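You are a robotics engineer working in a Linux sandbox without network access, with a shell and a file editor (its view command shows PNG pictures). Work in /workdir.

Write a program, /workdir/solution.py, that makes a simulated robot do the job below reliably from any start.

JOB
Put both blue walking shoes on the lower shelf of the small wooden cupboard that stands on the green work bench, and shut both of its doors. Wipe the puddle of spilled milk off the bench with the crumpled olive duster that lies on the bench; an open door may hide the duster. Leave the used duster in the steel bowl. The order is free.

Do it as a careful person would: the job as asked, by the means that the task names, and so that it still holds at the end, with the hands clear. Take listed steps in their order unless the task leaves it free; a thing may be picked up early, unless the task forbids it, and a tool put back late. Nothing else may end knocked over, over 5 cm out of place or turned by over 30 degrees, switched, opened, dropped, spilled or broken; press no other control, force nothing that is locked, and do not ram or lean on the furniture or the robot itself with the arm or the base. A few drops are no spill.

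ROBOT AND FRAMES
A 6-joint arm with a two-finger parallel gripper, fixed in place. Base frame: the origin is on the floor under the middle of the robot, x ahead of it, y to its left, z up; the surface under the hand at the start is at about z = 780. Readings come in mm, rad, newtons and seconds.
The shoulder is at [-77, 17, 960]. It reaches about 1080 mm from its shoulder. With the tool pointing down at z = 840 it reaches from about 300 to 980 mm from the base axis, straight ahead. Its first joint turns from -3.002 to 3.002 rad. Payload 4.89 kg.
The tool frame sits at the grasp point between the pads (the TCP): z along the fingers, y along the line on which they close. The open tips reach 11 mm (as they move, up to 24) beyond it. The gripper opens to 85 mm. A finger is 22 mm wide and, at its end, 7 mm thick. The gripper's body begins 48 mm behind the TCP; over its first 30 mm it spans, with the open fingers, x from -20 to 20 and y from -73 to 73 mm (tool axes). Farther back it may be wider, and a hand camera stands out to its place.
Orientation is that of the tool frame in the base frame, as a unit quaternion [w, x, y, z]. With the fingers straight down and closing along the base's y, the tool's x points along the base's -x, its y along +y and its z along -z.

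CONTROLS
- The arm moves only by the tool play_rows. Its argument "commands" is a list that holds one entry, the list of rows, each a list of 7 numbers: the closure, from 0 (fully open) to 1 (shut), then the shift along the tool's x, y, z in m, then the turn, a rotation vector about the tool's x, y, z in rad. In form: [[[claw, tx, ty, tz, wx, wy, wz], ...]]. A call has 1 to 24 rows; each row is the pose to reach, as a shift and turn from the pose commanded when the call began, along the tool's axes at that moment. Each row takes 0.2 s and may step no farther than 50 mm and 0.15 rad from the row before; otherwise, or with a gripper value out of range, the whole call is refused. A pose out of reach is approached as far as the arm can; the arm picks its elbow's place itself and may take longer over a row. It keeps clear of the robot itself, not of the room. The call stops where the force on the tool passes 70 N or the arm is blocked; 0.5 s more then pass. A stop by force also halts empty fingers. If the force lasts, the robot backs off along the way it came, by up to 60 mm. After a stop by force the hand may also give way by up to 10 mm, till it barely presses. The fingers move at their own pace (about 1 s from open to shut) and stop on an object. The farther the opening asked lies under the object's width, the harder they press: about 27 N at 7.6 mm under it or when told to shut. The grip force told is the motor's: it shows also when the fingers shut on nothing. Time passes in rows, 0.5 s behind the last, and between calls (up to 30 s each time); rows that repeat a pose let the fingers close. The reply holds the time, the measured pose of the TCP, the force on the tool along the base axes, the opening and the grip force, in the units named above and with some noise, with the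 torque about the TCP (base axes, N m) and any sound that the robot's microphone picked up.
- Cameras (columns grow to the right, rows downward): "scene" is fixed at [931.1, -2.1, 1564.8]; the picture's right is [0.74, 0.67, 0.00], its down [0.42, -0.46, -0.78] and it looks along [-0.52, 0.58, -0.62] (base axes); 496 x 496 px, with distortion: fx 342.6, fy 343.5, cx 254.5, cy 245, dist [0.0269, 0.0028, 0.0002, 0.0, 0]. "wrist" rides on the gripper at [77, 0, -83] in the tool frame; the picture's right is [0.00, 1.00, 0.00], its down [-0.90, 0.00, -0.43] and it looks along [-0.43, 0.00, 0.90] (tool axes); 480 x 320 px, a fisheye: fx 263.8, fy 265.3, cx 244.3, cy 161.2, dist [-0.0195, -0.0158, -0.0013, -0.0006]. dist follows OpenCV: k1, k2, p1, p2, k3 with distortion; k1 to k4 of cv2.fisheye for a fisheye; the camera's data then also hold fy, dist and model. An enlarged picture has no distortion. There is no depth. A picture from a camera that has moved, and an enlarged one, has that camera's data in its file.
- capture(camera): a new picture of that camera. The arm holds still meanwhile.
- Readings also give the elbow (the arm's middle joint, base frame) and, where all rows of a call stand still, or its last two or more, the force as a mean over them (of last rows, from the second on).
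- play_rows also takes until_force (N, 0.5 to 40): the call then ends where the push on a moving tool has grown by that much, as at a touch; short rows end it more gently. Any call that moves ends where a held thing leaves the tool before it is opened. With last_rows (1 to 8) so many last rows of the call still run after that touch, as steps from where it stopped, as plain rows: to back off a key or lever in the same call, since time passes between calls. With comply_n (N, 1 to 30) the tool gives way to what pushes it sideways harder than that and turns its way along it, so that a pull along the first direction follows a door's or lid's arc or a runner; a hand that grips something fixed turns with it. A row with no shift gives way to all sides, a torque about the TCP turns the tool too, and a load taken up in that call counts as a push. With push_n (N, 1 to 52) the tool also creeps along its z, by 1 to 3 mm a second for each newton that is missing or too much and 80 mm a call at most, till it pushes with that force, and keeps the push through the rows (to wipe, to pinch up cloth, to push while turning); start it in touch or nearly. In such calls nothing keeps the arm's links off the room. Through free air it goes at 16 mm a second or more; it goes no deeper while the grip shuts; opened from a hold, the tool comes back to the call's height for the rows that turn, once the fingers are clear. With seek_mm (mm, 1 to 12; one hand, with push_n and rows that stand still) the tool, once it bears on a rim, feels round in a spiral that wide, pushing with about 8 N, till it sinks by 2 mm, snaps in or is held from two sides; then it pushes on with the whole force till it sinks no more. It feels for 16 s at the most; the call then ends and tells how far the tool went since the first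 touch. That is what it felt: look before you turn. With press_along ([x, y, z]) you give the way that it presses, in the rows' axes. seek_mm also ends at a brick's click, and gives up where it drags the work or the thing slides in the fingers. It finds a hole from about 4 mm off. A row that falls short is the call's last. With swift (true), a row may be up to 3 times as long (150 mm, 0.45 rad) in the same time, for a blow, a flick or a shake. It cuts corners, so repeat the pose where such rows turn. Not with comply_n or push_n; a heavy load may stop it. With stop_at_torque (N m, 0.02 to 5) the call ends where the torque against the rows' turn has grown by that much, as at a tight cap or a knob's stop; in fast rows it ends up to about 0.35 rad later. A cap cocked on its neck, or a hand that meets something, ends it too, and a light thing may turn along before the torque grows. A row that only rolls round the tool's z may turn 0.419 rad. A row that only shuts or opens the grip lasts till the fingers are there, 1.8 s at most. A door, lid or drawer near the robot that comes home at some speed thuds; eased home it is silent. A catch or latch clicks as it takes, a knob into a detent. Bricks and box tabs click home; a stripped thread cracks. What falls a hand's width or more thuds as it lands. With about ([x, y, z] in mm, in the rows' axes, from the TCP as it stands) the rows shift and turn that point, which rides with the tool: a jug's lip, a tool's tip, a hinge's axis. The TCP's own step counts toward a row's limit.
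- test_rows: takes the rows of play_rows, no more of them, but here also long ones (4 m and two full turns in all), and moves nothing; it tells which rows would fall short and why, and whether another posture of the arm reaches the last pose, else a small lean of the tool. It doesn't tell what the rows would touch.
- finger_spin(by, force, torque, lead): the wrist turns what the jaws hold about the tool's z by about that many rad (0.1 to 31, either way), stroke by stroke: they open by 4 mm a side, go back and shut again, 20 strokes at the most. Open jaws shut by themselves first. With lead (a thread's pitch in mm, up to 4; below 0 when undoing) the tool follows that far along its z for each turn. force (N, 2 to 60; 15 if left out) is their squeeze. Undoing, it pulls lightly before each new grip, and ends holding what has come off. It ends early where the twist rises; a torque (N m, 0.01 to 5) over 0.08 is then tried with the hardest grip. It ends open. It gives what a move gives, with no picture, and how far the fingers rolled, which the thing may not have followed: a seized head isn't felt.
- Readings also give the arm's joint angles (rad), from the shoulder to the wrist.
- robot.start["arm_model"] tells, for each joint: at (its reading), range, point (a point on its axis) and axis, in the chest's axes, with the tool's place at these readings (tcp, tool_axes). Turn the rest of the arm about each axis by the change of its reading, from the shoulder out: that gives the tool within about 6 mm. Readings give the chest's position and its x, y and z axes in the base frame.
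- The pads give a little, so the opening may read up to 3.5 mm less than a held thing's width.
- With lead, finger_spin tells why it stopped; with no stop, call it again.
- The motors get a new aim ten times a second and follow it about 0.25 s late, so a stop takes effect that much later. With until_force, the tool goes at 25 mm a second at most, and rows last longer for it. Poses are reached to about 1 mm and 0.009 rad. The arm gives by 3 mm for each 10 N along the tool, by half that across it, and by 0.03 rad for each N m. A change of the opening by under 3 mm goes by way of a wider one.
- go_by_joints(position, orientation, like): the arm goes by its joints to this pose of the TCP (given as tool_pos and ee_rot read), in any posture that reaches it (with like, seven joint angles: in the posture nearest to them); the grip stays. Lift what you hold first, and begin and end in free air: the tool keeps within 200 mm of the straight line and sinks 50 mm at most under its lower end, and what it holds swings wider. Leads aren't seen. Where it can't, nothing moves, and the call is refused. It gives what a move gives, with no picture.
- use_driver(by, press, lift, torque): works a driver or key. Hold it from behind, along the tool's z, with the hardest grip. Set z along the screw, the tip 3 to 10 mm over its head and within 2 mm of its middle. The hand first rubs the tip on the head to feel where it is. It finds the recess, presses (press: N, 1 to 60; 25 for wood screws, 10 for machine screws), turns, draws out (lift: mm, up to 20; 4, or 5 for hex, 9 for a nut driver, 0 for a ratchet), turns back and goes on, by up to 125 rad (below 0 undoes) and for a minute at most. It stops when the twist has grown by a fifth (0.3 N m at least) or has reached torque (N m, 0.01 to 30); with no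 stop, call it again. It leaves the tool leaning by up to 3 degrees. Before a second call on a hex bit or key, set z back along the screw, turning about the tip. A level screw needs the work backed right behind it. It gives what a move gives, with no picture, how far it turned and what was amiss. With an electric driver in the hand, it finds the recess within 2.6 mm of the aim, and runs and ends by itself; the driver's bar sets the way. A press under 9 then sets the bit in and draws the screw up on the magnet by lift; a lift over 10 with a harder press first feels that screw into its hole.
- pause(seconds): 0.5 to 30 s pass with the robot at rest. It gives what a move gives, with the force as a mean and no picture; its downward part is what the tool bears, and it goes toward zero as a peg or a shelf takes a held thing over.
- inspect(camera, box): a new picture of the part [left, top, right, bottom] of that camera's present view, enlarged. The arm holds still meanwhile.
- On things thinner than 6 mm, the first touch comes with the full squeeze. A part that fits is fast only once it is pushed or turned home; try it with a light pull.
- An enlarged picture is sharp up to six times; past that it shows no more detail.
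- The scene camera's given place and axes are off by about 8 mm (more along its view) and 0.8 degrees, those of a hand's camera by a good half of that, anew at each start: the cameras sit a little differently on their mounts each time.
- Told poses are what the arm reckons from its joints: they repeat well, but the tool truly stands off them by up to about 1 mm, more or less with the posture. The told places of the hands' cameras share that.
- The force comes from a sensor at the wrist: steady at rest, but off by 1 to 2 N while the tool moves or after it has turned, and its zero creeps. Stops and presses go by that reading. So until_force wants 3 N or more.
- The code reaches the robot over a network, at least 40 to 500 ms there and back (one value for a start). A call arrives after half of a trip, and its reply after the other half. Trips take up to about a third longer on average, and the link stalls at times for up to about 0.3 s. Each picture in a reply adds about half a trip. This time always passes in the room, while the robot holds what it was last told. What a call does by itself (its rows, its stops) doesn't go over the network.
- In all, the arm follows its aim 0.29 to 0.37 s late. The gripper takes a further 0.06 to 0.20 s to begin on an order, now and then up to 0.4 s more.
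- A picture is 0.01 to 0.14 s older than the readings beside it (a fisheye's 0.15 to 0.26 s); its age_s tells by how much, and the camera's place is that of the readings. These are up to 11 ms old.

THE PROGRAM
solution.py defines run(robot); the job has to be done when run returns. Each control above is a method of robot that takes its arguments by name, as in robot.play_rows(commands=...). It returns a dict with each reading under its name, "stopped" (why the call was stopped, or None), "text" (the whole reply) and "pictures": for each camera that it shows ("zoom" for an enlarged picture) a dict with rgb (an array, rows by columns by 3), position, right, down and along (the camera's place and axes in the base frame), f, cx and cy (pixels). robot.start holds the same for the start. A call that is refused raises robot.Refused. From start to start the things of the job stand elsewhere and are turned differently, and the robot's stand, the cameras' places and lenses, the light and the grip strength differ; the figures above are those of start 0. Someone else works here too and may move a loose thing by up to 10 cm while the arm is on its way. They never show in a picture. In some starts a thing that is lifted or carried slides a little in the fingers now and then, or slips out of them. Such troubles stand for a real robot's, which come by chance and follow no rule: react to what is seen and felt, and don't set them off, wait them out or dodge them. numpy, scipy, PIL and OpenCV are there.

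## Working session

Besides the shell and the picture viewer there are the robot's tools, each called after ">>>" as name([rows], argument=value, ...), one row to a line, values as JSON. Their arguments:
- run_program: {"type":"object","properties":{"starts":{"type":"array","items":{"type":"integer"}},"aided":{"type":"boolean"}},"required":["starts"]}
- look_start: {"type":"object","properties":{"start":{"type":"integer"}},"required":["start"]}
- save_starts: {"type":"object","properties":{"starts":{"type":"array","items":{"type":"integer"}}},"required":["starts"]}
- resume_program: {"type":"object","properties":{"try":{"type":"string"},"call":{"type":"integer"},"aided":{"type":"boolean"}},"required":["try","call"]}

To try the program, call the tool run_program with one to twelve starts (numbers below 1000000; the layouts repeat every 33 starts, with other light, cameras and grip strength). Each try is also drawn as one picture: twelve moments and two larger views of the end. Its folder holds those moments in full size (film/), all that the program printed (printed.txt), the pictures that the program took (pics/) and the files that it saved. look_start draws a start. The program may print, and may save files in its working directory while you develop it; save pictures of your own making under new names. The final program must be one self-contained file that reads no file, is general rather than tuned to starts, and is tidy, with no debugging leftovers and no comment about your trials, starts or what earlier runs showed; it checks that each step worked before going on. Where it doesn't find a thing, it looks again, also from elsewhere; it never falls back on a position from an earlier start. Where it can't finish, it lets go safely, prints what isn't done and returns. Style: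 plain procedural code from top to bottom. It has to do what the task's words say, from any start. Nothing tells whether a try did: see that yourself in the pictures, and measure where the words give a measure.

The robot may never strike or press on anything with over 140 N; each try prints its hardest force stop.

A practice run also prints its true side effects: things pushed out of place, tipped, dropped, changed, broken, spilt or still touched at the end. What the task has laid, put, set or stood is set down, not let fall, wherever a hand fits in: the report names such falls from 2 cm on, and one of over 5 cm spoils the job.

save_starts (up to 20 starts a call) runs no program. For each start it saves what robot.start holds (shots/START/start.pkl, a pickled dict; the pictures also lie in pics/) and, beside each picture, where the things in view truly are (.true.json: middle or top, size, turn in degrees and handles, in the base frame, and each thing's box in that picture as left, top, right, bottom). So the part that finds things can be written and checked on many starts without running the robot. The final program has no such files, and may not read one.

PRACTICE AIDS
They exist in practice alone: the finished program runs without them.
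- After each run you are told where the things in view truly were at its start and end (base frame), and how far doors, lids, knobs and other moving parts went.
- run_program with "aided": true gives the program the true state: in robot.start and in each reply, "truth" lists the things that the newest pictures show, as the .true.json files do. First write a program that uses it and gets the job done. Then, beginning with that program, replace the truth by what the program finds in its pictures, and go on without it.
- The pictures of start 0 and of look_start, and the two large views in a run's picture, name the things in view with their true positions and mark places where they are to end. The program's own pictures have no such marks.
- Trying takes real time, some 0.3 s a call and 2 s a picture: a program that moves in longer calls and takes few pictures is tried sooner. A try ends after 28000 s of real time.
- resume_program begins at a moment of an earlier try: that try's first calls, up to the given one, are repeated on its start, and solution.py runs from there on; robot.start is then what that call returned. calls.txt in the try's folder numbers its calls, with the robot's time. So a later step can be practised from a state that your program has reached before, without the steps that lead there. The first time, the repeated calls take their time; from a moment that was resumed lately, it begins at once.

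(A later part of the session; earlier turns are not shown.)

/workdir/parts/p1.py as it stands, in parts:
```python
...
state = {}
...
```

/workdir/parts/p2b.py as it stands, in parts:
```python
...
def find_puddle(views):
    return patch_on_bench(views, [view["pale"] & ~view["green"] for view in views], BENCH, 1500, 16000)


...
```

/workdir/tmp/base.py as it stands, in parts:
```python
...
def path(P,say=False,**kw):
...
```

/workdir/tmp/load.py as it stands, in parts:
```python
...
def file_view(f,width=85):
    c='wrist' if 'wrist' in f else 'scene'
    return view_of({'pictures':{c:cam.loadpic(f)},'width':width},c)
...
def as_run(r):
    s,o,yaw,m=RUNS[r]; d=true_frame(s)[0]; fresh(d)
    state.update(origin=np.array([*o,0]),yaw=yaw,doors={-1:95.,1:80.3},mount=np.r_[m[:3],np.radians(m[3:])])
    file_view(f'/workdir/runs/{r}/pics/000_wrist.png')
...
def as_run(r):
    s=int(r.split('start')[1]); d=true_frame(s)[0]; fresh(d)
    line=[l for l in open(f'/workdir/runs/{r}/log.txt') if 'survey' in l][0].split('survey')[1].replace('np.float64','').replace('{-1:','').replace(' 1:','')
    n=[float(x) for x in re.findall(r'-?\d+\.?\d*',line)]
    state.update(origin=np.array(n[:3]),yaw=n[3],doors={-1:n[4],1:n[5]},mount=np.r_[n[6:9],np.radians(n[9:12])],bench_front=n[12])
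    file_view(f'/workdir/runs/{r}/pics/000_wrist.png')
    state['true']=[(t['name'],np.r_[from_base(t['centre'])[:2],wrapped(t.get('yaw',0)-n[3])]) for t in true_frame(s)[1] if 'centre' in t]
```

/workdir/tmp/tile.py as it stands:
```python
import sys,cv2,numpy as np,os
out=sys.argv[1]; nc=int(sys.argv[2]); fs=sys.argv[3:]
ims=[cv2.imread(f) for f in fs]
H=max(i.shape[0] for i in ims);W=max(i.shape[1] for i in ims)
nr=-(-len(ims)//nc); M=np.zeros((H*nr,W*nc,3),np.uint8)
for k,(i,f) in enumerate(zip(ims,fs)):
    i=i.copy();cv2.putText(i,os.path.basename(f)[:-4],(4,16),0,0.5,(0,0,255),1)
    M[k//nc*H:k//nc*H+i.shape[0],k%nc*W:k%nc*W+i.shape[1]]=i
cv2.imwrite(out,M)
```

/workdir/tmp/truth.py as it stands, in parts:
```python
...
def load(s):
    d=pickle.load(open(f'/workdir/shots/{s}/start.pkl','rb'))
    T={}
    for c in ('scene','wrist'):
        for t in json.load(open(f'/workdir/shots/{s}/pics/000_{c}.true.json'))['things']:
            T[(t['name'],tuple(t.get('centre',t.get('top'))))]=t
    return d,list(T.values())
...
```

```bash
cd /workdir && cat parts/p3.py parts/p4.py
```

```text
# ---------------------------------------------------------------- planning for the shoes

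# A grip: its place along the shoe, to its left and over its sole, the fingers' lean toward the
# toe, whether the camera is on the toe's side, and the opening that the hand comes with.
Grip = namedtuple("Grip", "along aside height lean flipped opening")
SHELVING_GRIPS = [Grip(-38, 0, 36 + lean / 3.5, lean, 0, OPEN) for lean in (28, 20, 12)]
BODY_GRIPS = [Grip(along, 0, 36 + abs(lean) / 3.5, lean, flipped, OPEN)
              for along, lean in ((-35, 0), (-35, -20), (-38, 20), (-60, 0), (-60, -20), (-85, 0))
              for flipped in (0, 1)]
WALL_GRIPS = [Grip(-52, aside, 58, lean, flipped, 30.0)
              for lean in (0, -15, 15) for aside in (-26, 26) for flipped in (0, 1)]
PUSHES = [Grip(-SHOE_HALF - 22 * np.sin(np.radians(lean)), 0, 50, lean, 0, 30.0) for lean in (45, 58, 33)]


def grip_offset(heading, grip):
    return (grip.along * toward(heading) + grip.aside * toward(heading + 90))[..., :2]


def grip_poses(shoes, grip, floor=BENCH):
    """The hand poses that hold shoes by a grip, their soles at the height of the floor."""
    shoes = np.asarray(shoes, float)
    poses = np.zeros(shoes.shape[:-1] + (5,))
    poses[..., :2] = shoes[..., :2] + grip_offset(shoes[..., 2], grip)
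    poses[..., 2:] = [floor + grip.height, 180 * grip.flipped, -grip.lean if grip.flipped else grip.lean]
    poses[..., 3] += shoes[..., 2]
    return poses


def held_shoe(poses, grip):
    """Where the shoe is that a hand holds by this grip."""
    heading = poses[..., 3] - 180 * grip.flipped
    return np.concatenate([poses[..., :2] - grip_offset(heading, grip), heading[..., None]], -1)


def shoe_balls(grip):
    """Balls in the tool frame that fill a shoe held by this grip."""
    along, radius = [-90, -55, -20, 15, 45, 70, 92], [35, 35, 35, 39, 44, 43, 35]
    pose = grip_poses([0, 0, 0], grip, 0)
    centres = np.column_stack([along, np.zeros(7), np.full(7, 39)])
    return np.column_stack([(centres - pose[:3]) @ hand_axes(pose), radius])


def shoe_front(shoes):
    """The least y of any part of each shoe."""
    rise = np.sin(np.radians(shoes[..., 2]))
    return shoes[..., 1] + np.minimum(-91 * rise - 34, 82 * rise - 43)


def shoe_back(shoes):
    """The greatest y of any part of each shoe."""
    rise = np.sin(np.radians(shoes[..., 2]))
    return shoes[..., 1] + np.maximum(-91 * rise + 34, 82 * rise + 43)


def way_in(poses, solids, opening=OPEN):
    """For each grip pose: the best place to come to it from, and the least room on that way."""
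    poses = np.atleast_2d(poses)
    back = -hand_axes(poses)[..., 2]
    places = np.array([shifted(poses, way) for way in (
        back * 110, back * 55 + UP * 55, UP * 100, back * [130, 130, 0] + UP * 60)])
    rooms = np.array([np.min([clearance(poses + part * (place - poses), solids, opening)
                              for part in (0, 0.35, 0.7, 1)], 0) for place in places])
    best, each = rooms.clip(max=15).argmax(0), np.arange(len(poses))
    return places[best, each], rooms[best, each].clip(max=15)


def pushed_home(shoes):
    """Where shoes stand once they are pushed along their length far enough into the cupboard."""
    rise = np.maximum(np.sin(np.radians(shoes[..., 2:3])), 0.3)
    way = np.maximum(STOWED + 18 - shoe_front(shoes)[..., None], 0) / rise
    return shoes + way * toward(shoes[..., 2])


def push_way(shoes, push):
    """The hand poses at the start, middle and end of pushing shoes home by their heels.

    The way rises, since fingers that hold a heel down make the sole jam."""
    floor = np.interp(shoes[..., 1], [0, 40], [SHELF - 12, SHELF])
    start = grip_poses(shoes - 35 * toward(shoes[..., 2]), push, 0)
    start[..., 2] += floor
    return np.linspace(start, grip_poses(pushed_home(shoes), push, SHELF + 14), 3)


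def room_to_push(shoes, solids):
    """For each of the pushes and each of the shoes, the least room that the arm has."""
    return np.array([np.min([clearance(poses, solids, push.opening) for poses in push_way(shoes, push)], 0)
                     for push in PUSHES])


def room_beside(shoes, solids):
    """The least room round each of the shoes, standing on the shelf."""
    raised = [solid for solid in solids if solid[7] > SHELF]
    spine = np.array([-90, 0, 45, 85])[:, None] * toward(shoes[:, 2])[:, None] + [0, 0, SHELF + 39]
    return (distance_to(shoes[:, None] * [1, 1, 0] + spine, raised) - [35, 36, 44, 40]).min(1)


def shelf_places(others):
    """For each shelving grip: where it can set a shoe down, the best place first, and the costs."""
    heels = grid(np.arange(-190, 191, 15), np.arange(-24, -145, -12), (90, 83, 76, 97, 104))
    shoes, solids = heels + SHOE_HALF * toward(heels[:, 2]), room_solids(others)
    raised = [solid for solid in solids if solid[7] > SHELF]
    home = pushed_home(shoes)
    beside = room_beside(home, solids)
    wanted = np.clip(from_base(state["arm"]["foot"])[0] / 2 - 60, -200, 80)
    first = all(other[1] < SHELF_FRONT for other in others)
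    costs = (abs(heels[:, 0] - wanted) * (1.0 if first else 0.15) + 2 * abs(heels[:, 2] - 90)
             + 0.6 * np.linalg.norm(home - shoes, axis=1) - np.minimum(beside, 35))
    usable = (beside >= 12) & (room_to_push(shoes, solids).max(0) >= 8)
    shoes, costs, places = shoes[usable], costs[usable], {}
    for grip in SHELVING_GRIPS:
        poses, load = grip_poses(shoes, grip, SHELF), shoe_balls(grip)
        room = np.min([clearance(poses, solids), clearance(poses, raised, load=load),
                       clearance(shifted(poses, UP * (BENCH + CARRY - SHELF)), raised, load=load),
                       clearance(shifted(poses, -60 * toward(shoes[:, 2]) + 45 * UP), solids)], 0)
        cost = np.where(room >= 10, costs - 2 * np.minimum(room, 22), np.inf)
        order = np.argsort(cost)[:np.isfinite(cost).sum()]
        places[grip] = shoes[order], cost[order]
    return places


def carry_route(shoe, place, grip, solids, height):
    """A level route for a held shoe, or None."""
    random, load, level = state["random"], shoe_balls(grip), BENCH + height
    ends = unwound(grip_poses([shoe, place], grip, level))
    headings = held_shoe(ends, grip)[:, 2]
    low, high = [-300, state["bench_front"], headings.min() - 25], [330, 0, headings.max() + 25]
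    near = [end + random.normal(0, [45, 45, 14], (45, 3)) for end in (shoe, place)]
    backed = [place - far * toward(place[2]) for far in (60, 120, 180, 240, 300)]
    stops = grip_poses(np.vstack([backed, *near, random.uniform(low, high, (600, 3))]), grip, level)
    return find_route(*ends, lambda poses: clearance(poses, solids, grip.opening - 19, load), stops, 14)


def route_length(route):
    return apart(route[1:], route[:-1]).sum()


def has_failed(shoe, grip):
    """Whether this grip has twice failed on the shoe where it stands."""
    return sum(tried == grip and np.linalg.norm((place - shoe)[:2]) < 20
               for place, tried in state["failed"]) >= 2


def plan_shelving(shoe, others, places, litter, height):
    """The best way to take a shoe straight to the shelf: (cost, grip, route), or None."""
    solids, plans = room_solids(others) + litter, []
    for rank, grip in enumerate(SHELVING_GRIPS):
        spots, costs = places[grip]
        room = way_in(grip_poses(shoe, grip, shoe_floor(shoe)), solids)[1][0]
        if len(spots) and room >= 8 and not has_failed(shoe, grip):
            plans.append((costs[0] - 2 * room + 5 * rank, grip, spots[0]))
    for cost, grip, place in sorted(plans, key=lambda plan: plan[0]):
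        route = carry_route(shoe, place, grip, solids, height)
        if route is not None:
            return cost + 0.1 * route_length(route), grip, route
    return None


def staging_spots(places, solids):
    """Places on the bench from which a shoe can be shelved, and the cost of shelving it."""
    raised = [solid for solid in solids if solid[7] > BENCH]
    spots = grid(np.arange(-180, 221, 40), np.arange(state["bench_front"] + 110, -150, 40),
                 (90, 60, 120, 30, 150, 0))
    cost = np.full(len(spots), np.inf)
    for grip, (on_shelf, costs) in places.items():
        if len(on_shelf):
            poses = grip_poses(spots, grip)
            room = np.minimum(way_in(poses, solids)[1],
                              clearance(poses, raised, load=shoe_balls(grip)) - 8)
            far = np.linalg.norm((spots - on_shelf[0]) * [1, 0.5, 2], axis=1)
            cost = np.minimum(cost, np.where(room >= 13, costs[0] + 0.3 * far, np.inf))
    return spots[np.isfinite(cost)], cost[np.isfinite(cost)]


def plan_setting(shoe, spots, costs, solids, height, suits=lambda spot: True):
    """The best way to move a shoe to one of the spots on the bench: (cost, grip, route), or None."""
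    plans = []
    for rank, grip in enumerate(BODY_GRIPS + WALL_GRIPS):
        pick = unwound(grip_poses(shoe, grip, shoe_floor(shoe)))
        room = way_in(pick, solids, grip.opening)[1][0]
        if room >= 3 and len(spots) and not has_failed(shoe, grip):
            poses = unwound(grip_poses(spots, grip))
            total = costs + 0.15 * apart(poses, pick) - 6 * room + 3 * rank
            total[way_in(poses, solids, grip.opening)[1] < 12] = np.inf
            plans += [(total[k] + 15 * n, grip, spots[k])
                      for n, k in enumerate(np.argsort(total)[:12:3]) if np.isfinite(total[k])]
    for cost, grip, spot in sorted(plans, key=lambda plan: plan[0])[:8]:
        route = carry_route(shoe, spot, grip, solids, height)
        if route is not None and suits(spot):
            return cost + 0.1 * route_length(route), grip, route
    return None


def plan_turning(shoe, others, places, litter, height):
    """A way to set a shoe down on the bench so that it can be shelved from there, or None."""
    solids = room_solids(others) + litter
    return plan_setting(shoe, *staging_spots(places, solids), solids, height,
                        lambda spot: plan_shelving(spot, others, places, litter, CARRY))


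def plan_freeing(shoe, others, places, litter, height):
    """A way to set a cramped shoe down in the open, for another grip from there, or None."""
    solids = room_solids(others) + litter
    spots = grid(np.arange(-120, 121, 40), np.arange(state["bench_front"] + 130, -190, 40),
                 shoe[2] + np.arange(-90, 91, 30))
    room = room_beside(spots, solids)
    good = (room > 30) & (np.linalg.norm((spots - shoe) * [1, 1, 2], axis=1) > 80)
    good &= any(len(costs) for _, costs in places.values())
    cost = abs(wrapped(spots[:, 2] - 90)) - np.minimum(room, 120)
    return plan_setting(shoe, spots[good], cost[good], solids, height)


def others_of(shoe):
    return [other for other in state["shoes"] if other is not shoe]


def plan_move(shoes):
    """Which of the shoes to move next and how: (shoe, grip, route), or None."""
    places = [shelf_places(others_of(shoe)) for shoe in shoes]
    for litter, height in ((state["litter"], CARRY), ([], 55), ([], 100)):
        for planner in (plan_shelving, plan_turning, plan_freeing):
            plans = [(planner(shoe, others_of(shoe), on_shelf, litter, height), shoe)
                     for shoe, on_shelf in zip(shoes, places)]
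            plans = [(plan[0], shoe, *plan[1:]) for plan, shoe in plans if plan]
            if plans:
                return min(plans, key=lambda plan: plan[0])[1:]
    return None


# ---------------------------------------------------------------- looking

BENCH_PLACES = [(0, -300), (-380, -330), (300, -330), (-620, -280), (-150, -480), (150, -130)]


def snap(load=None):
    """A picture from the hand camera, once the arm is at rest; a held duster is masked out."""
    keep(state["robot"].pause(seconds=0.5))
    view = view_of(state["robot"].capture(camera="wrist"), "wrist")
    if load is not None:
        cloth = ndimage.binary_opening(view["olive"] | view["wood"], disc(5))
        view["free"] &= ~ndimage.binary_dilation(cloth, disc(17))
    return view


def look_at(points, distance, heading=None, lowest=BENCH + 150, load=None):
    """Take a picture from where the hand camera has a clear sight of the points.

    With a load in the fingers, the camera looks past it on one side."""
    points = np.atleast_2d(points)
    ways = grid(np.arange(0, 360, 15), (-25, -10, 0, 10, 25, 40, 55),
                distance * np.array([0.8, 1, 1.25]), (0,) if load is None else (-0.6, 0.6))
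    poses = np.column_stack([np.zeros((len(ways), 3)), ways[:, :2]])
    sight = hand_axes(poses + [0, 0, 0, 0, 10])[..., 2] + ways[:, 3:] * toward(ways[:, 0] + 90)
    cameras = points.mean(0) - ways[:, 2:3] * sight / np.linalg.norm(sight, axis=1, keepdims=True)
    poses[:, :3] = cameras - hand_axes(poses) @ HAND_CAMERA
    hidden = ray_lengths(cameras[:, None], points - cameras[:, None], cupboard_solids()) < 1
    cost = (0.25 * apart(unwound(poses), hand_now()) + 5 * abs(ways[:, 1] + 10)
            + abs(ways[:, 2] - distance) + 3000 * hidden.mean(1)
            + 300 * (apart(unwound(poses), hand_now()) < 80))
    if heading is not None:
        cost += 3 * abs(wrapped(ways[:, 0] - heading))
    usable = (clearance(poses, room_solids(), width_now(), load) > 25) & (poses[:, 2] >= lowest)
    for pose in poses[usable][np.argsort(cost[usable])[:4]]:
        if travel(pose, load):
            break
    return snap(load)


def find_cupboard(start):
    """Find the cupboard roughly, with the hand raised over it. Tells whether it is found."""
    views = [view_of(start, camera) for camera in ("scene", "wrist")]
    raised = hand_now()
    raised[2] = CUPBOARD_TOP + 90
    follow(raised)
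    for turn in (0, 90, -90, 180):
        if search_cupboard(views) > 0.75:
            return True
        state.update(origin=np.zeros(3), yaw=0.0)
        follow(raised + [0, 0, 0, turn, 15])
        views.append(snap())
    return search_cupboard(views) > 0.65


def survey(start):
    """Measure the hand camera's mount, the cupboard and the bench. Tells whether that worked."""
    views = [view_of(start, "wrist")]
    sights = [(0, -60, 90), (-330, -300, 150), (-20, -380, 90), (250, -300, 30),
              (-200, -100, 120), (200, -100, 60)]
    for count, (x, y, heading) in enumerate(sights, 1):
        views.append(look_at([x, y, BENCH], 650, heading, CUPBOARD_TOP + 60))
        if count >= 4:
            calibrate(views)
            fit_cupboard(views, (0.04, 0.015))
            state["surveyed"] = fit_cupboard(views, (0.008, 0.003)) > 0.8
        if state["surveyed"]:
            state["bench_front"] = find_bench_front(views)
            state["shoes"] = sum(find_shoes(views), [])
            state["bowl"] = find_bowl(views)
            state["litter"] = find_litter(views)
            state["likely"] = {find_bowl: state["bowl"], find_duster: find_duster(views),
                               find_puddle: find_puddle(views)}
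            return True
    return False


def middle_of(cells):
    return np.reshape(cells, (-1, 2)).mean(0)


def locate(finder, load=None):
    """Look for a thing where it was last seen, then all over the bench, till two looks agree."""
    def look(place):
        return finder([look_at([*middle_of(place), BENCH + 20], 430, lowest=BENCH + 230, load=load)])

    last = state["likely"][finder]
    for place in ([] if last is None else [last, last]) + BENCH_PLACES:
        for _ in range(3):
            place = look(place)
            if place is None:
                break
            if last is not None and np.linalg.norm(middle_of(place) - middle_of(last)) < 30:
                state["likely"][finder] = place
                return place
            last = place
    return None


def locate_bowl(load=None):
    """Look for the bowl and note its place. Tells whether it is found."""
    bowl = locate(find_bowl, load)
    state["bowl"] = state["bowl"] if bowl is None else bowl
    return bowl is not None


# ---------------------------------------------------------------- the shoes

def locate_shoes():
    """Look where each shoe was last seen, then everywhere. Tells whether both are found."""
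    def points_of(shoe):
        spine = [[*shoe[:2], shoe_floor(shoe) + 60] + along * toward(shoe[2]) for along in (-125, 0, 125)]
        return np.minimum(spine, [np.inf, 180, np.inf])

    found, hints = [], 0
    shelf = [np.array([x, 150, 90]) for x in (-120, 120)]
    bench = [np.array([x, y, 90]) for x, y in BENCH_PLACES]
    places = sorted(state["shoes"], key=lambda shoe: -shoe[1]) + bench[:3] + shelf + bench[3:]
    while places and len(found) < 2:
        place = places.pop(0)
        if stands_apart(place, found):
            sure, hinted = find_shoes([look_at(points_of(place), 500)])
            found += [shoe for shoe in sure if stands_apart(shoe, found)]
            hinted = [shoe for shoe in hinted if stands_apart(shoe, found) and hints < 6]
            places, hints = hinted + places, hints + len(hinted)
    state["shoes"] = found[:2] if len(found) >= 2 else state["shoes"]
    return len(found) >= 2


def draw_back(solids, opening):
    """Open the fingers, and take them off the shoe between them."""
    set_opening(opening)
    follow(way_in(hand_now(), solids, opening)[0], 25)


def take_shoe(shoe, grip):
    """Grip a shoe, unless it has been moved. Tells whether the fingers hold it."""
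    others = others_of(shoe)
    solids, pose = room_solids(others), grip_poses(shoe, grip, shoe_floor(shoe))
    before = way_in(pose, solids, grip.opening)[0][0]
    if not travel(before):
        return False
    seen, fit = fit_shoe([shoe_sample(snap())], shoe, others, (0.03, 0.012, 0.005))
    note("hover", shoe, seen, fit)
    if fit < 0.35 or np.linalg.norm((seen - shoe) * [1, 1, 2]) > 25:
        return False
    aim = grip_poses(seen, grip, shoe_floor(seen))
    set_opening(grip.opening)
    if follow(before + aim - pose) and follow(aim, 10, until_force=7):
        set_opening(0)
        if grip.opening - 32 < width_now() < grip.opening - 8 and width_now() > 1.5:
            return True
    draw_back(solids, grip.opening)
    return False


def carry_shoe(shoe, grip, route):
    """Carry the held shoe along the route, and set it down where the hand gets to."""
    held, lifted = width_now(), hand_now()
    lifted[2] = route[0, 2]
    going = follow(lifted, 15)
    for pose in route[1:]:
        at_shelf = shoe_back(held_shoe(pose, grip)) > SHELF_FRONT - 30
        going = going and width_now() > held - 12 and \
            follow(pose, 24, **({"until_force": 8} if at_shelf else {}))
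    pose = hand_now()
    place = held_shoe(pose, grip)
    note("carried", going, place, held, width_now())
    if width_now() > 1.5:
        pose[2] = shoe_floor(place) + grip.height - 14
        follow(pose, 3.5, until_force=4)
    draw_back(room_solids(others_of(shoe)), grip.opening)
    state["shoes"] = others_of(shoe) + [place]


def push_shoe(shoe):
    """Push a shoe that stands on the shelf in by its heel. Tells whether there is room for that."""
    solids = room_solids(others_of(shoe))
    rooms = room_to_push(shoe, solids)[:, 0].clip(max=15)
    if shoe[1] < SHELF_FRONT - 60 or abs(wrapped(shoe[2] - 90)) > 40 or rooms.max() < 3 \
            or room_beside(pushed_home(shoe)[None], solids) < -5:
        return False
    push = PUSHES[rooms.argmax()]
    start, _, end = push_way(shoe, push)
    set_opening(push.opening)
    if travel(start):
        follow(end, 10, until_force=10)
        state["shoes"] = others_of(shoe) + [held_shoe(hand_now(), push)]
        follow(start) or follow(start)
    set_opening(OPEN)
    return True


def shelve_shoes():
    """Look, make one move, and look again, till both shoes are seen to stand well inside."""
    for _ in range(16):
        if not locate_shoes():
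            return False
        note("shoes", *state["shoes"])
        left = [shoe for shoe in state["shoes"] if shoe_front(shoe) < STOWED]
        if not left:
            return True
        if not any(push_shoe(shoe) for shoe in left):
            move = plan_move(left)
            note("move", *(move and (move[0], tuple(round(x) for x in move[1]), held_shoe(move[2][-1], move[1]), len(move[2])) or ()))
            if move is None:
                return False
            if take_shoe(*move[:2]):
                carry_shoe(*move)
            else:
                state["failed"].append(move[:2])
            set_opening(OPEN)
    return False


# ---------------------------------------------------------------- the doors

def door_poses(side, angles, ways, out=5.0, along=0.0):
    """Hand poses with the shut fingertips just off a door's outer face, near its free edge.

    A way is (heading at the open door, heading at the shut one, tilt, height, radius)."""
    first, last, tilt, height, radius = ways.T
    share = np.clip(angles / max(state["doors"][side], 1), 0, 1)
    tips = door_point(side, angles, radius + along, DOOR_HALF + out)
    poses = np.column_stack(np.broadcast_arrays(*tips.T, height, last + share * (first - last), tilt))
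    return shifted(poses, -22 * hand_axes(poses)[..., 2])


def shut_door(side):
    """Push a door round with the fingertips, and ease it into its catch."""
    angle = state["doors"][side]
    ways = grid(np.arange(40, 141, 10), np.arange(50, 131, 10), (55, 40, 68), (1100, 1160), (248, 235))
    rest = room_solids(doors=False) + door_solids(-side, state["doors"][-side])
    room = np.min([clearance(door_poses(side, angle, ways, 35, along), room_solids(), 0)
                   for along in (0, 70)], 0)
    for part in np.linspace(angle, 0, 8):
        poses = door_poses(side, part, ways)
        room = np.min([room, clearance(poses, rest, 0),
                       clearance(poses, door_solids(side, part), 0, tips=False) + 8], 0)
    cost = abs(ways - [90, 90, 55, 1100, 248]) @ [0.3, 0.3, 0.5, 0.1, 0.5] - 5 * np.minimum(room, 16)
    way = ways[[cost.argmin()]]
    note("door", side, angle, way, room[cost.argmin()])
    if room[cost.argmin()] < 3 or not travel(door_poses(side, angle, way, 35, 70)[0]):
        return
    follow(door_poses(side, angle, way, 35))
    swing = door_poses(side, np.linspace(angle, -4, int(angle / 2) + 4), way)
    play(fine_turns([*between(hand_now(), swing[0], 10)[1:], *swing[1:]]), until_force=10)
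    note("tip", tool_now()[0] + 22 * tool_now()[1][:, 2])
    follow(shifted(hand_now(), -70 * tool_now()[1][:, 2]))


def shut_doors():
    """Shut each door that is seen to stand open. Tells whether both are seen shut."""
    set_opening(0)
    for _ in range(5):
        measure_doors([look_at([[x, -60, BENCH] for x in (-200, 0, 200)] + [[0, -260, BENCH]], 600, 90)])
        note("doors", state["doors"])
        open_doors = [side for side, angle in state["doors"].items() if angle > 3]
        if not open_doors:
            return True
        shut_door(open_doors[0])
    return False
```

```bash
cd /workdir && ls runs/013_start31 runs/013_start31/pics | tr '\n' ' '; echo; cut -c1-200 runs/013_start31/log.txt | tail -42; cat tmp/load.py; cat tmp/t7.py
```

```text
runs/013_start31: calls.txt film film.png log.txt pics printed.txt solution.py  runs/013_start31/pics: 000_scene.json 000_scene.png 000_wrist.json 000_wrist.png 005_wrist.json 005_wrist.png 009_wrist.json 009_wrist.png 013_wrist.json 013_wrist.png 017_wrist.json 017_wrist.png 021_wrist.json 021_wrist.png 025_wrist.json 025_wrist.png 030_wrist.json 030_wrist.png 047_wrist.json 047_wrist.png 053_wrist.json 053_wrist.png 065_wrist.json 065_wrist.png 069_wrist.json 069_wrist.png 074_wrist.json 074_wrist.png 091_wrist.json 091_wrist.png 094_wrist.json 094_wrist.png 104_wrist.json 104_wrist.png 109_wrist.json 109_wrist.png 120_wrist.json 120_wrist.png 129_wrist.json 129_wrist.png 134_wrist.json 134_wrist.png 137_wrist.json 137_wrist.png 141_wrist.json 141_wrist.png 145_wrist.json 145_wrist.png 173_wrist.json 173_wrist.png 193_wrist.json 193_wrist.png 213_wrist.json 213_wrist.png 224_wrist.json 224_wrist.png 236_wrist.json 236_wrist.png 255_wrist.json 255_wrist.png 258_wrist.json 258_wrist.png 267_wrist.json 267_wrist.png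 
[186|303] shoes [-129.5  177.3   90.3] [-24.9  40.1  82.6]
[207|333] shoes [-128.5  176.8   89.6] [ -8.7 176.7  83.5]
[214|342] doors {-1: np.float64(96.0), 1: np.float64(81.0)}
[214|342] door -1 96.0 [[  40.   90.   55. 1100.  248.]] 17.68
[240|383]    ! [ -22.1  -36.8 1113.6   89.9   55. ] w 0.0 [0.7, -0.9, 0.8] stopped in row 5: TOUCH click
[240|383] tip [ -22.1  -18.8 1101. ]
[245|393] doors {-1: np.float64(0.0), 1: np.float64(81.0)}
[245|393] door 1 81.0 [[  70.   90.   68. 1100.  248.]] 7.64
[267|430]    ! [  20.3  -37.7 1108.4   90.2   67.8] w 0.0 [-2.4, 0.0, -0.2] stopped in row 22: TOUCH click
[267|430] tip [  20.3  -17.3 1100.1]
[272|439] doors {-1: np.float64(0.0), 1: np.float64(2.0)}
[283|453] puddle [-241.3 -382.5] 214 bowl [-437.5 -382.5]
[288|460] down [45.  0.] 24.65
[291|465] duster [-414.7 -160.2] [-416.9 -161.8]
[303|589] pinched 5.2
[303|589] down [30.  0.] 24.83
[310|779]    ! [-226.  -384.5  808.8   30.     0. ] w 5.2 [0.3, -1.1, 1.8] stopped in row 5: TOUCH 
[310|779] rub [-237.5 -385. ] 808.8 269
[379|2308] milk (375, array([-270.7, -410.7]))
[379|2308] down [345. -10.] 17.22
[387|2445]    ! [-258.1 -409.4  810.4  -14.6  -10. ] w 3.6 [0.2, -0.1, 2.2] stopped in row 5: TOUCH 
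[387|2445] rub [-270. -410.] 810.4 231
[448|3408] milk (372, array([-271. , -409.7]))
[448|3409] down [  0. -10.] 16.97
[456|3480]    ! [-257.9 -407.5  808.     0.1   -9.9] w 3.6 [-0.1, -1.3, 1.5] stopped in row 5: TOUCH 
[456|3480] rub [-270.  -407.5] 808.0 231
[517|4025] milk (15, array([-338.8, -398.8]))
[517|4025] down [345. -10.] 17.26
[526|4081]    ! [-319.9 -401.   808.   -15.1  -10.2] w 3.6 [-1.1, -0.1, 1.4] stopped in row 5: TOUCH 
[526|4081] rub [-340. -400.] 808.0 60
[550|4230] milk (15, array([-338.8, -368.8]))
[550|4230] down [180.  10.] 17.0
[558|4284]    ! [-317.3 -371.8  807.4  179.9    9.9] w 3.6 [-0.1, 1.0, 0.7] stopped in row 6: TOUCH 
[558|4284] rub [-340.  -372.5] 807.4 67
[586|4482] milk (338, array([-187.3, -396.9]))
[586|4483] down [345.   0.] 28.0
[592|4527]    ! [-178.  -400.2  808.2  -15.1    0.2] w 3.6 [-0.1, 0.4, 0.9] stopped in row 6: TOUCH 
[592|4527] rub [-190. -400.] 808.2 209
[654|4991] milk (471, array([-211.7, -394.3]))
[658|5016] bowl [-442.5 -382.5]
[658|5016] down [150.   0.] 33.93
[678|5103] in bowl [-437.5 -382.5] 0.64 0.0
import sys,time,glob,json; sys.path.insert(0,'/workdir/tmp')
import truth,cam
for f in sorted(glob.glob('/workdir/parts/p*.py')): exec(compile(open(f).read(),f,'exec'))
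np.set_printoptions(precision=1,suppress=True,linewidth=200)
def fresh(d):
    state.clear(); state.update(origin=np.zeros(3),yaw=0.,arm=measure_arm(d),doors={},bench_front=-550.,random=np.random.default_rng(0),reading=d,opening=85,green={},surveyed=True,mount=np.zeros(6),bowl=None,shoes=[],litter=[],failed=[])
def true_frame(s):
    d,T=truth.load(s); o,A=truth.frame(T); return d,T,o,np.degrees(np.arctan2(A[0,1],A[0,0]))
def file_view(f,width=85):
    c='wrist' if 'wrist' in f else 'scene'
    return view_of({'pictures':{c:cam.loadpic(f)},'width':width},c)
def paint(v):
    im=np.zeros(v['free'].shape+(3,),np.uint8)+60
    for k,c in (('dark',(0,0,0)),('green',(0,130,0)),('olive',(200,200,0)),('wood',(140,60,0)),('pale',(255,255,255)),('blue',(0,0,255)),('tan',(255,120,160))): im[v[k]]=c
    im[~v['free']]//=2
    return im
def note(*a): print(*[round(float(x),2) if isinstance(x,(float,np.floating)) else x for x in a])
RUNS={'011_start0':(0,[529.4,973.5],0.06,[0.5,-1.5,-2.4,0.5,-0.4,0.1]),'011_start10':(10,[711.3,596.1],-45.18,[-1.4,1.5,-3.4,0.6,-0.4,0]),'011_start12':(12,[1058.7,175.8],-45.14,[0.2,1,6.9,0.4,-0.3,-0.2]),'011_start15':(15,[723.5,-179.3],-89.99,[0.3,1.8,2.2,0.1,-0.5,-0.2])}
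def as_run(r):
    s,o,yaw,m=RUNS[r]; d=true_frame(s)[0]; fresh(d)
    state.update(origin=np.array([*o,0]),yaw=yaw,doors={-1:95.,1:80.3},mount=np.r_[m[:3],np.radians(m[3:])])
    file_view(f'/workdir/runs/{r}/pics/000_wrist.png')
import re
def as_run(r):
    s=int(r.split('start')[1]); d=true_frame(s)[0]; fresh(d)
    line=[l for l in open(f'/workdir/runs/{r}/log.txt') if 'survey' in l][0].split('survey')[1].replace('np.float64','').replace('{-1:','').replace(' 1:','')
    n=[float(x) for x in re.findall(r'-?\d+\.?\d*',line)]
    state.update(origin=np.array(n[:3]),yaw=n[3],doors={-1:n[4],1:n[5]},mount=np.r_[n[6:9],np.radians(n[9:12])],bench_front=n[12])
    file_view(f'/workdir/runs/{r}/pics/000_wrist.png')
    state['true']=[(t['name'],np.r_[from_base(t['centre'])[:2],wrapped(t.get('yaw',0)-n[3])]) for t in true_frame(s)[1] if 'centre' in t]
exec(open('/workdir/tmp/load.py').read())
r='012_start15'; as_run(r); state['doors'][-1]=98; ims=[]
for n in (224,274,284,287,293,290):
    v=file_view(f'/workdir/runs/{r}/pics/{n}_wrist.png')
    state['bowl']=np.array([-507.5,-402.5])
    c=find_duster([v]); m=find_smears([v],np.array([[-240,-382.]]))
    ol=top_view([v],[v['olive']],BENCH+25)[0]; R=np.linalg.norm(CELLS-state['bowl'],axis=2)
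    print(n,'bowl',find_bowl([v]),'duster',c is not None and (len(c),c.mean(0)),'milk',m is not None and (len(m),m.mean(0) if len(m) else ''),'olive in',ol[R<60].mean().round(2),ol[(R>60)&(R<90)].mean().round(2),ol[(R>95)&(R<140)].mean().round(2))
    im=paint(v); im[v['smear']&~v['pale']]=(0,255,255); ims.append(im)
cv2.imwrite('/workdir/tmp/a.png',np.vstack([np.hstack(ims[i:i+3]) for i in range(0,len(ims),3)])[...,::-1])
im=cv2.imread(f'/workdir/runs/{r}/pics/284_wrist.png'); cv2.imwrite('/workdir/tmp/b.png',cv2.resize(im[10:170,110:330],None,fx=3,fy=3))
```

```bash
cd /workdir && P=runs/013_start31/pics; python3 tmp/tile.py tmp/a.png 3 $P/134_wrist.png $P/137_wrist.png $P/145_wrist.png $P/173_wrist.png $P/193_wrist.png $P/213_wrist.png $P/224_wrist.png $P/236_wrist.png $P/255_wrist.png
```

```text
(no output)
```

View /workdir/tmp/a.png

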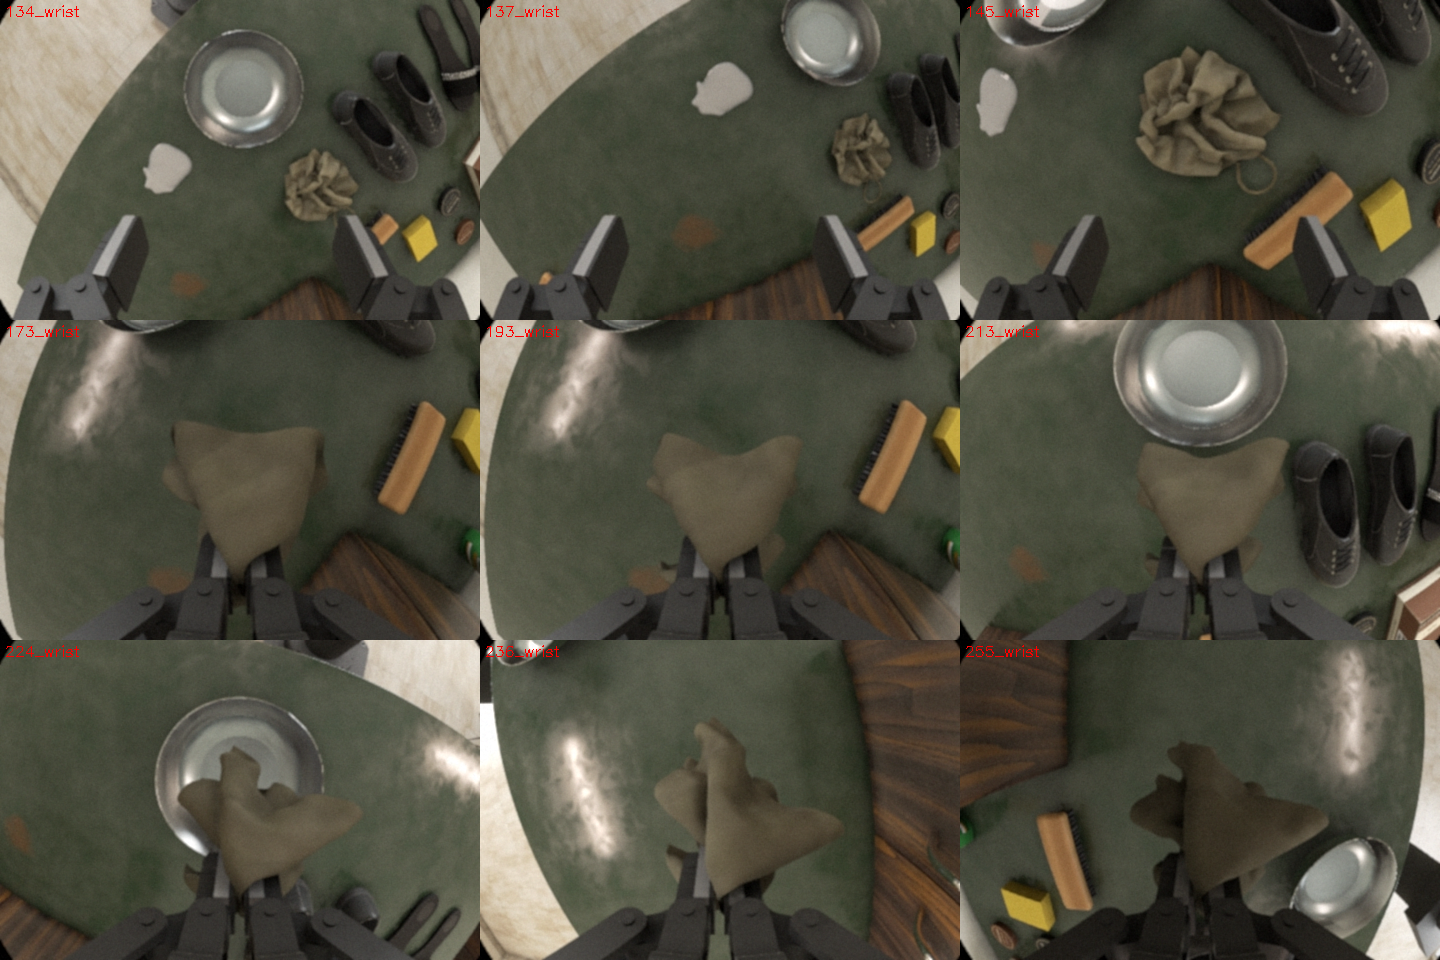

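```bash
cd /workdir && awk 'NR>=100 && NR<=135' runs/013_start8/calls.txt | cut -c1-220; cat runs/013_start8/printed.txt | head -20; grep -h "click" runs/013*/log.txt runs/012*/log.txt | cut -c1-150
```

```text
100 268.8 s play_rows
101 278.2 s play_rows
102 280.3 s play_rows
103 282.0 s play_rows
104 285.7 s play_rows
105 287.0 s pause
106 287.4 s capture
107 291.0 s play_rows
108 292.6 s play_rows
109 302.1 s play_rows
110 310.2 s play_rows
111 311.9 s play_rows
112 314.3 s play_rows
113 315.7 s pause
114 316.1 s capture
115 318.9 s play_rows
116 322.5 s play_rows
117 323.9 s pause
118 324.3 s capture
119 326.8 s play_rows
120 328.2 s pause
121 328.6 s capture
122 330.1 s play_rows
123 333.8 s play_rows
124 335.2 s pause
125 335.6 s capture
126 338.3 s play_rows
127 339.7 s pause
128 340.2 s capture
129 344.5 s play_rows
130 345.9 s pause
131 346.2 s capture
132 348.3 s play_rows
133 352.6 s play_rows
134 354.0 s play_rows
135 356.1 s play_rows
[281|467]    ! [ -22.3  -32.5 1113.2   89.9   55.1] w 0.0 [-2.1, -0.3, 0.3] stopped in row 5: TOUCH click
[308|518]    ! [  21.8  -32.6 1109.4   89.8   68.3] w 0.0 [-1.7, -0.9, 0.3] stopped in row 21: TOUCH click
[253|423]    ! [ -22.   -34.9 1112.4   90.2   54.7] w 0.0 [-0.9, 0.5, 0.4] stopped in row 4: TOUCH click
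[283|471]    ! [  23.7  -34.9 1113.    90.    55. ] w 0.0 [-1.4, 0.8, 0.5] stopped in row 21: TOUCH click
[273|478]    ! [ -22.   -35.1 1111.7   90.    55.2] w 0.0 [-1.4, 0.4, 0.1] stopped in row 5: TOUCH click
[300|528]    ! [  21.9  -35.  1113.8   89.8   55.1] w 0.0 [-1.5, 0.2, -0.1] stopped in row 21: TOUCH click
[237|403]    ! [ -22.2  -33.9 1112.6   90.1   54.9] w 0.0 [-0.8, 1.3, -0.1] stopped in row 4: TOUCH click
[271|462]    ! [  22.   -33.7 1113.1   90.    55.1] w 0.0 [-0.9, 1.9, -0.2] stopped in row 21: TOUCH click
[316|506]    ! [ -22.3  -35.8 1113.1   90.2   54.8] w 0.0 [-1.5, 0.4, 0.8] stopped in row 4: TOUCH click
[342|556]    ! [  22.8  -35.3 1113.8   89.8   55.1] w 0.0 [-4.6, 1.2, 0.4] stopped in row 21: TOUCH click
[248|398]    ! [ -18.9  -34.  1112.7   99.9   54.9] w 0.0 [-0.9, 0.2, -0.9] stopped in row 4: TOUCH click
[279|451]    ! [  22.1  -34.2 1112.4   90.2   54.9] w 0.0 [-1.6, -0.5, 0.9] stopped in row 23: TOUCH click
[240|383]    ! [ -22.1  -36.8 1113.6   89.9   55. ] w 0.0 [0.7, -0.9, 0.8] stopped in row 5: TOUCH click
[267|430]    ! [  20.3  -37.7 1108.4   90.2   67.8] w 0.0 [-2.4, 0.0, -0.2] stopped in row 22: TOUCH click
[280|474]    ! [ -22.5  -35.3 1112.3   89.9   55.2] w 2.5 [-0.1, 0.0, 0.0] stopped in row 4: the force on the tool passed its limit at 70 N (the readi
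[310|524]    ! [  21.9  -35.2 1112.8   90.1   54.2] w 0.0 [-0.8, 0.7, 0.0] stopped in row 21: TOUCH click
[276|388]    ! [ -25.4  -35.  1112.3   79.8   55.1] w 0.0 [0.3, -2.4, 0.2] stopped in row 6: TOUCH click
[303|429]    ! [  18.3  -35.5 1106.9   80.    68. ] w 0.0 [0.0, -3.9, 0.5] stopped in row 22: TOUCH click
[254|358]    ! [ -21.9  -33.9 1113.2   90.    55.1] w 0.0 [-0.2, -0.6, 0.7] stopped in row 4: TOUCH click
[279|400]    ! [  20.6  -33.7 1107.6   90.3   67.9] w 0.0 [-0.8, -0.1, 0.5] stopped in row 23: TOUCH click
[246|336]    ! [ -22.5  -34.9 1112.6   90.1   55.1] w 0.0 [-0.9, 1.0, -0.2] stopped in row 4: TOUCH click
[281|389]    ! [  22.6  -35.2 1113.4   90.3   54.7] w 0.0 [-0.5, 1.7, -0.3] stopped in row 21: TOUCH click
[275|404]    ! [ -22.6  -35.1 1113.4   90.    55.1] w 0.0 [-1.3, -0.7, 0.6] stopped in row 4: TOUCH click
[303|447]    ! [  23.   -35.2 1112.2   89.6   55.1] w 0.0 [-1.2, -1.4, 0.6] stopped in row 21: TOUCH click
[318|415]    ! [ -19.3  -36.2 1112.7   99.8   55. ] w 0.0 [-0.7, -0.2, -0.1] stopped in row 4: TOUCH click
[349|457]    ! [  21.2  -35.9 1112.3   90.4   54.6] w 0.0 [-1.6, -0.3, 0.5] stopped in row 21: TOUCH click
```

View /workdir/runs/013_start31/film.png

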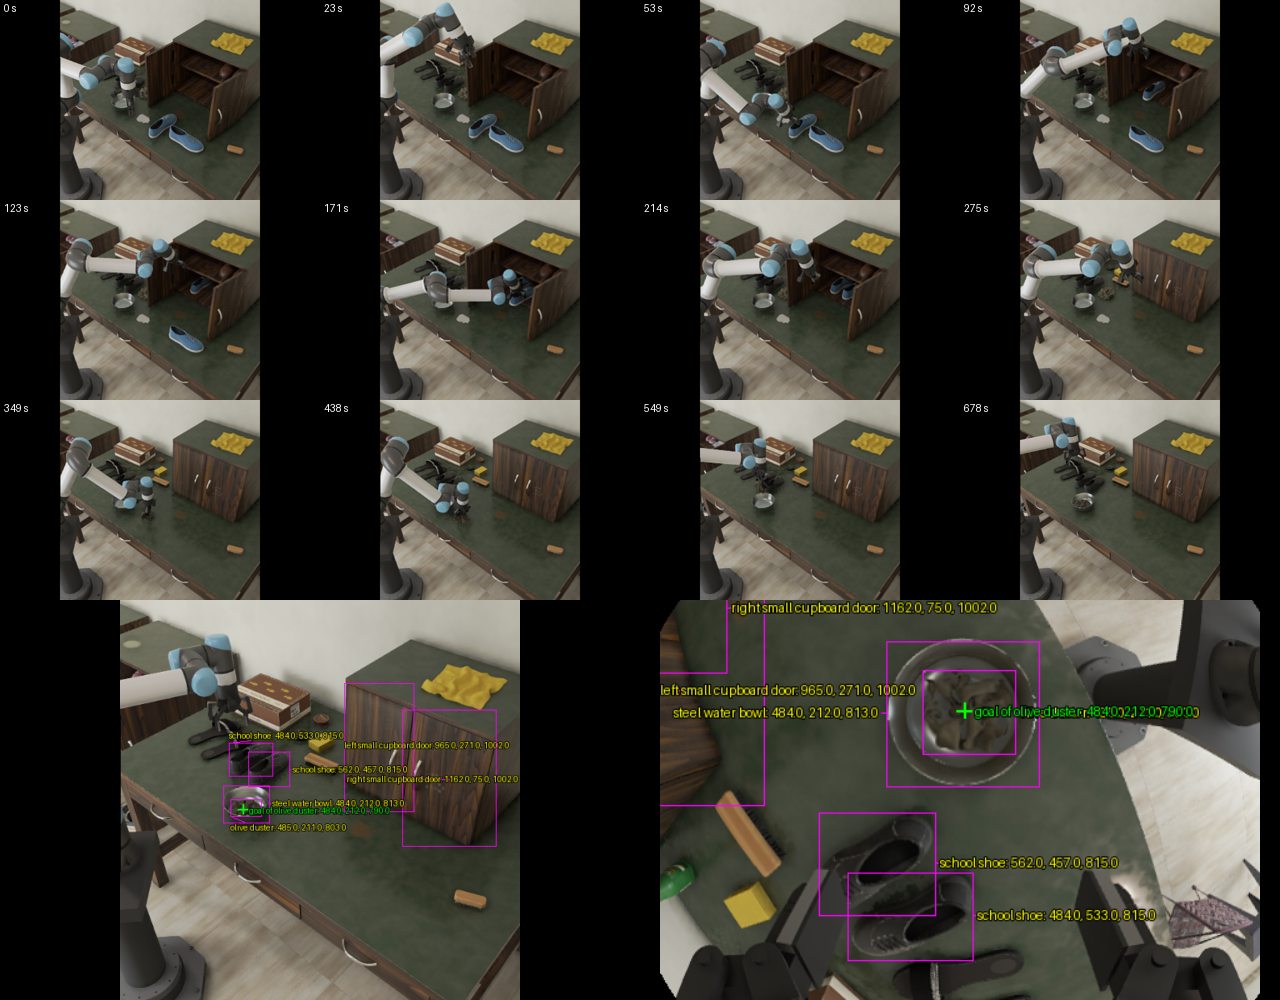

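```bash
cd /workdir && nproc && cat > tmp/t8.py <<'E'
exec(open('/workdir/tmp/load.py').read())
import os
for r in sorted(os.listdir('/workdir/runs')):
    if not r.startswith('013'): continue
    as_run(r)
    log=open(f'/workdir/runs/{r}/log.txt').read()
    m=re.search(r'puddle \[(.*?)\] \d+ bowl \[(.*?)\]',log); p=np.array(m[1].split(),float); state['bowl']=np.array(m[2].split(),float)
    state['doors']={-1:0.,1:0.}
    out=[]
    for f in sorted(glob.glob(f'/workdir/runs/{r}/pics/*_wrist.png')):
        v=file_view(f); c=find_puddle([v])
        if c is not None:
            d=np.linalg.norm(c.mean(0)-p)
            out.append(f"{os.path.basename(f)[:3]}:{'ok' if d<15 else 'X%d'%d}({len(c)})")
    print(r,*out)
E
python3 tmp/t8.py
```

```text
2
013_start1 000:ok(214) 009:ok(222) 013:ok(220) 027:ok(220) 045:ok(160) 148:ok(213) 155:ok(232) 183:X113(257) 201:X505(508) 211:X648(148)
013_start15 000:ok(173) 008:ok(238) 012:ok(238) 020:ok(280) 042:ok(240) 046:ok(237) 072:ok(238) 086:ok(240) 149:ok(169) 153:ok(234) 157:X28(415) 160:ok(250) 208:X541(503) 211:X481(589) 221:X637(196)
013_start16 000:ok(253) 005:X433(386) 008:ok(236) 012:ok(246) 023:ok(247) 047:ok(229) 071:ok(236) 085:ok(240) 089:ok(244) 097:ok(238) 100:ok(251) 126:ok(294) 180:ok(223) 183:ok(229) 187:ok(236) 190:ok(246)
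013_start20 000:ok(242) 005:X421(529) 009:ok(240) 013:ok(243) 021:ok(227) 048:ok(241) 063:ok(242) 068:X48(497) 104:X364(521) 115:X368(513) 126:X368(532) 130:ok(234) 134:ok(239) 141:ok(243)
013_start24 000:ok(253) 005:X27(70) 009:ok(237) 013:ok(244) 020:X126(303) 045:ok(244) 049:X197(86) 071:ok(248) 085:ok(248) 089:X162(151) 111:ok(219) 136:ok(245) 170:X372(468) 190:X375(431) 194:ok(240) 197:ok(238) 205:ok(237)
013_start30 000:ok(198) 009:ok(211) 013:ok(224) 021:X106(381) 030:X100(349) 051:ok(226) 066:ok(232) 080:ok(232) 144:ok(223) 149:ok(232) 152:ok(225) 194:X656(72)
013_start31 000:ok(225) 009:ok(233) 013:ok(220) 021:ok(233) 025:ok(233) 030:ok(240) 134:ok(186) 137:ok(213) 145:ok(236)
013_start8 009:ok(220) 013:ok(229) 049:ok(228) 064:ok(230) 068:X166(547) 092:X125(359) 149:ok(223) 152:ok(213) 156:X43(456) 160:X44(180) 163:ok(233) 204:X612(265)
```

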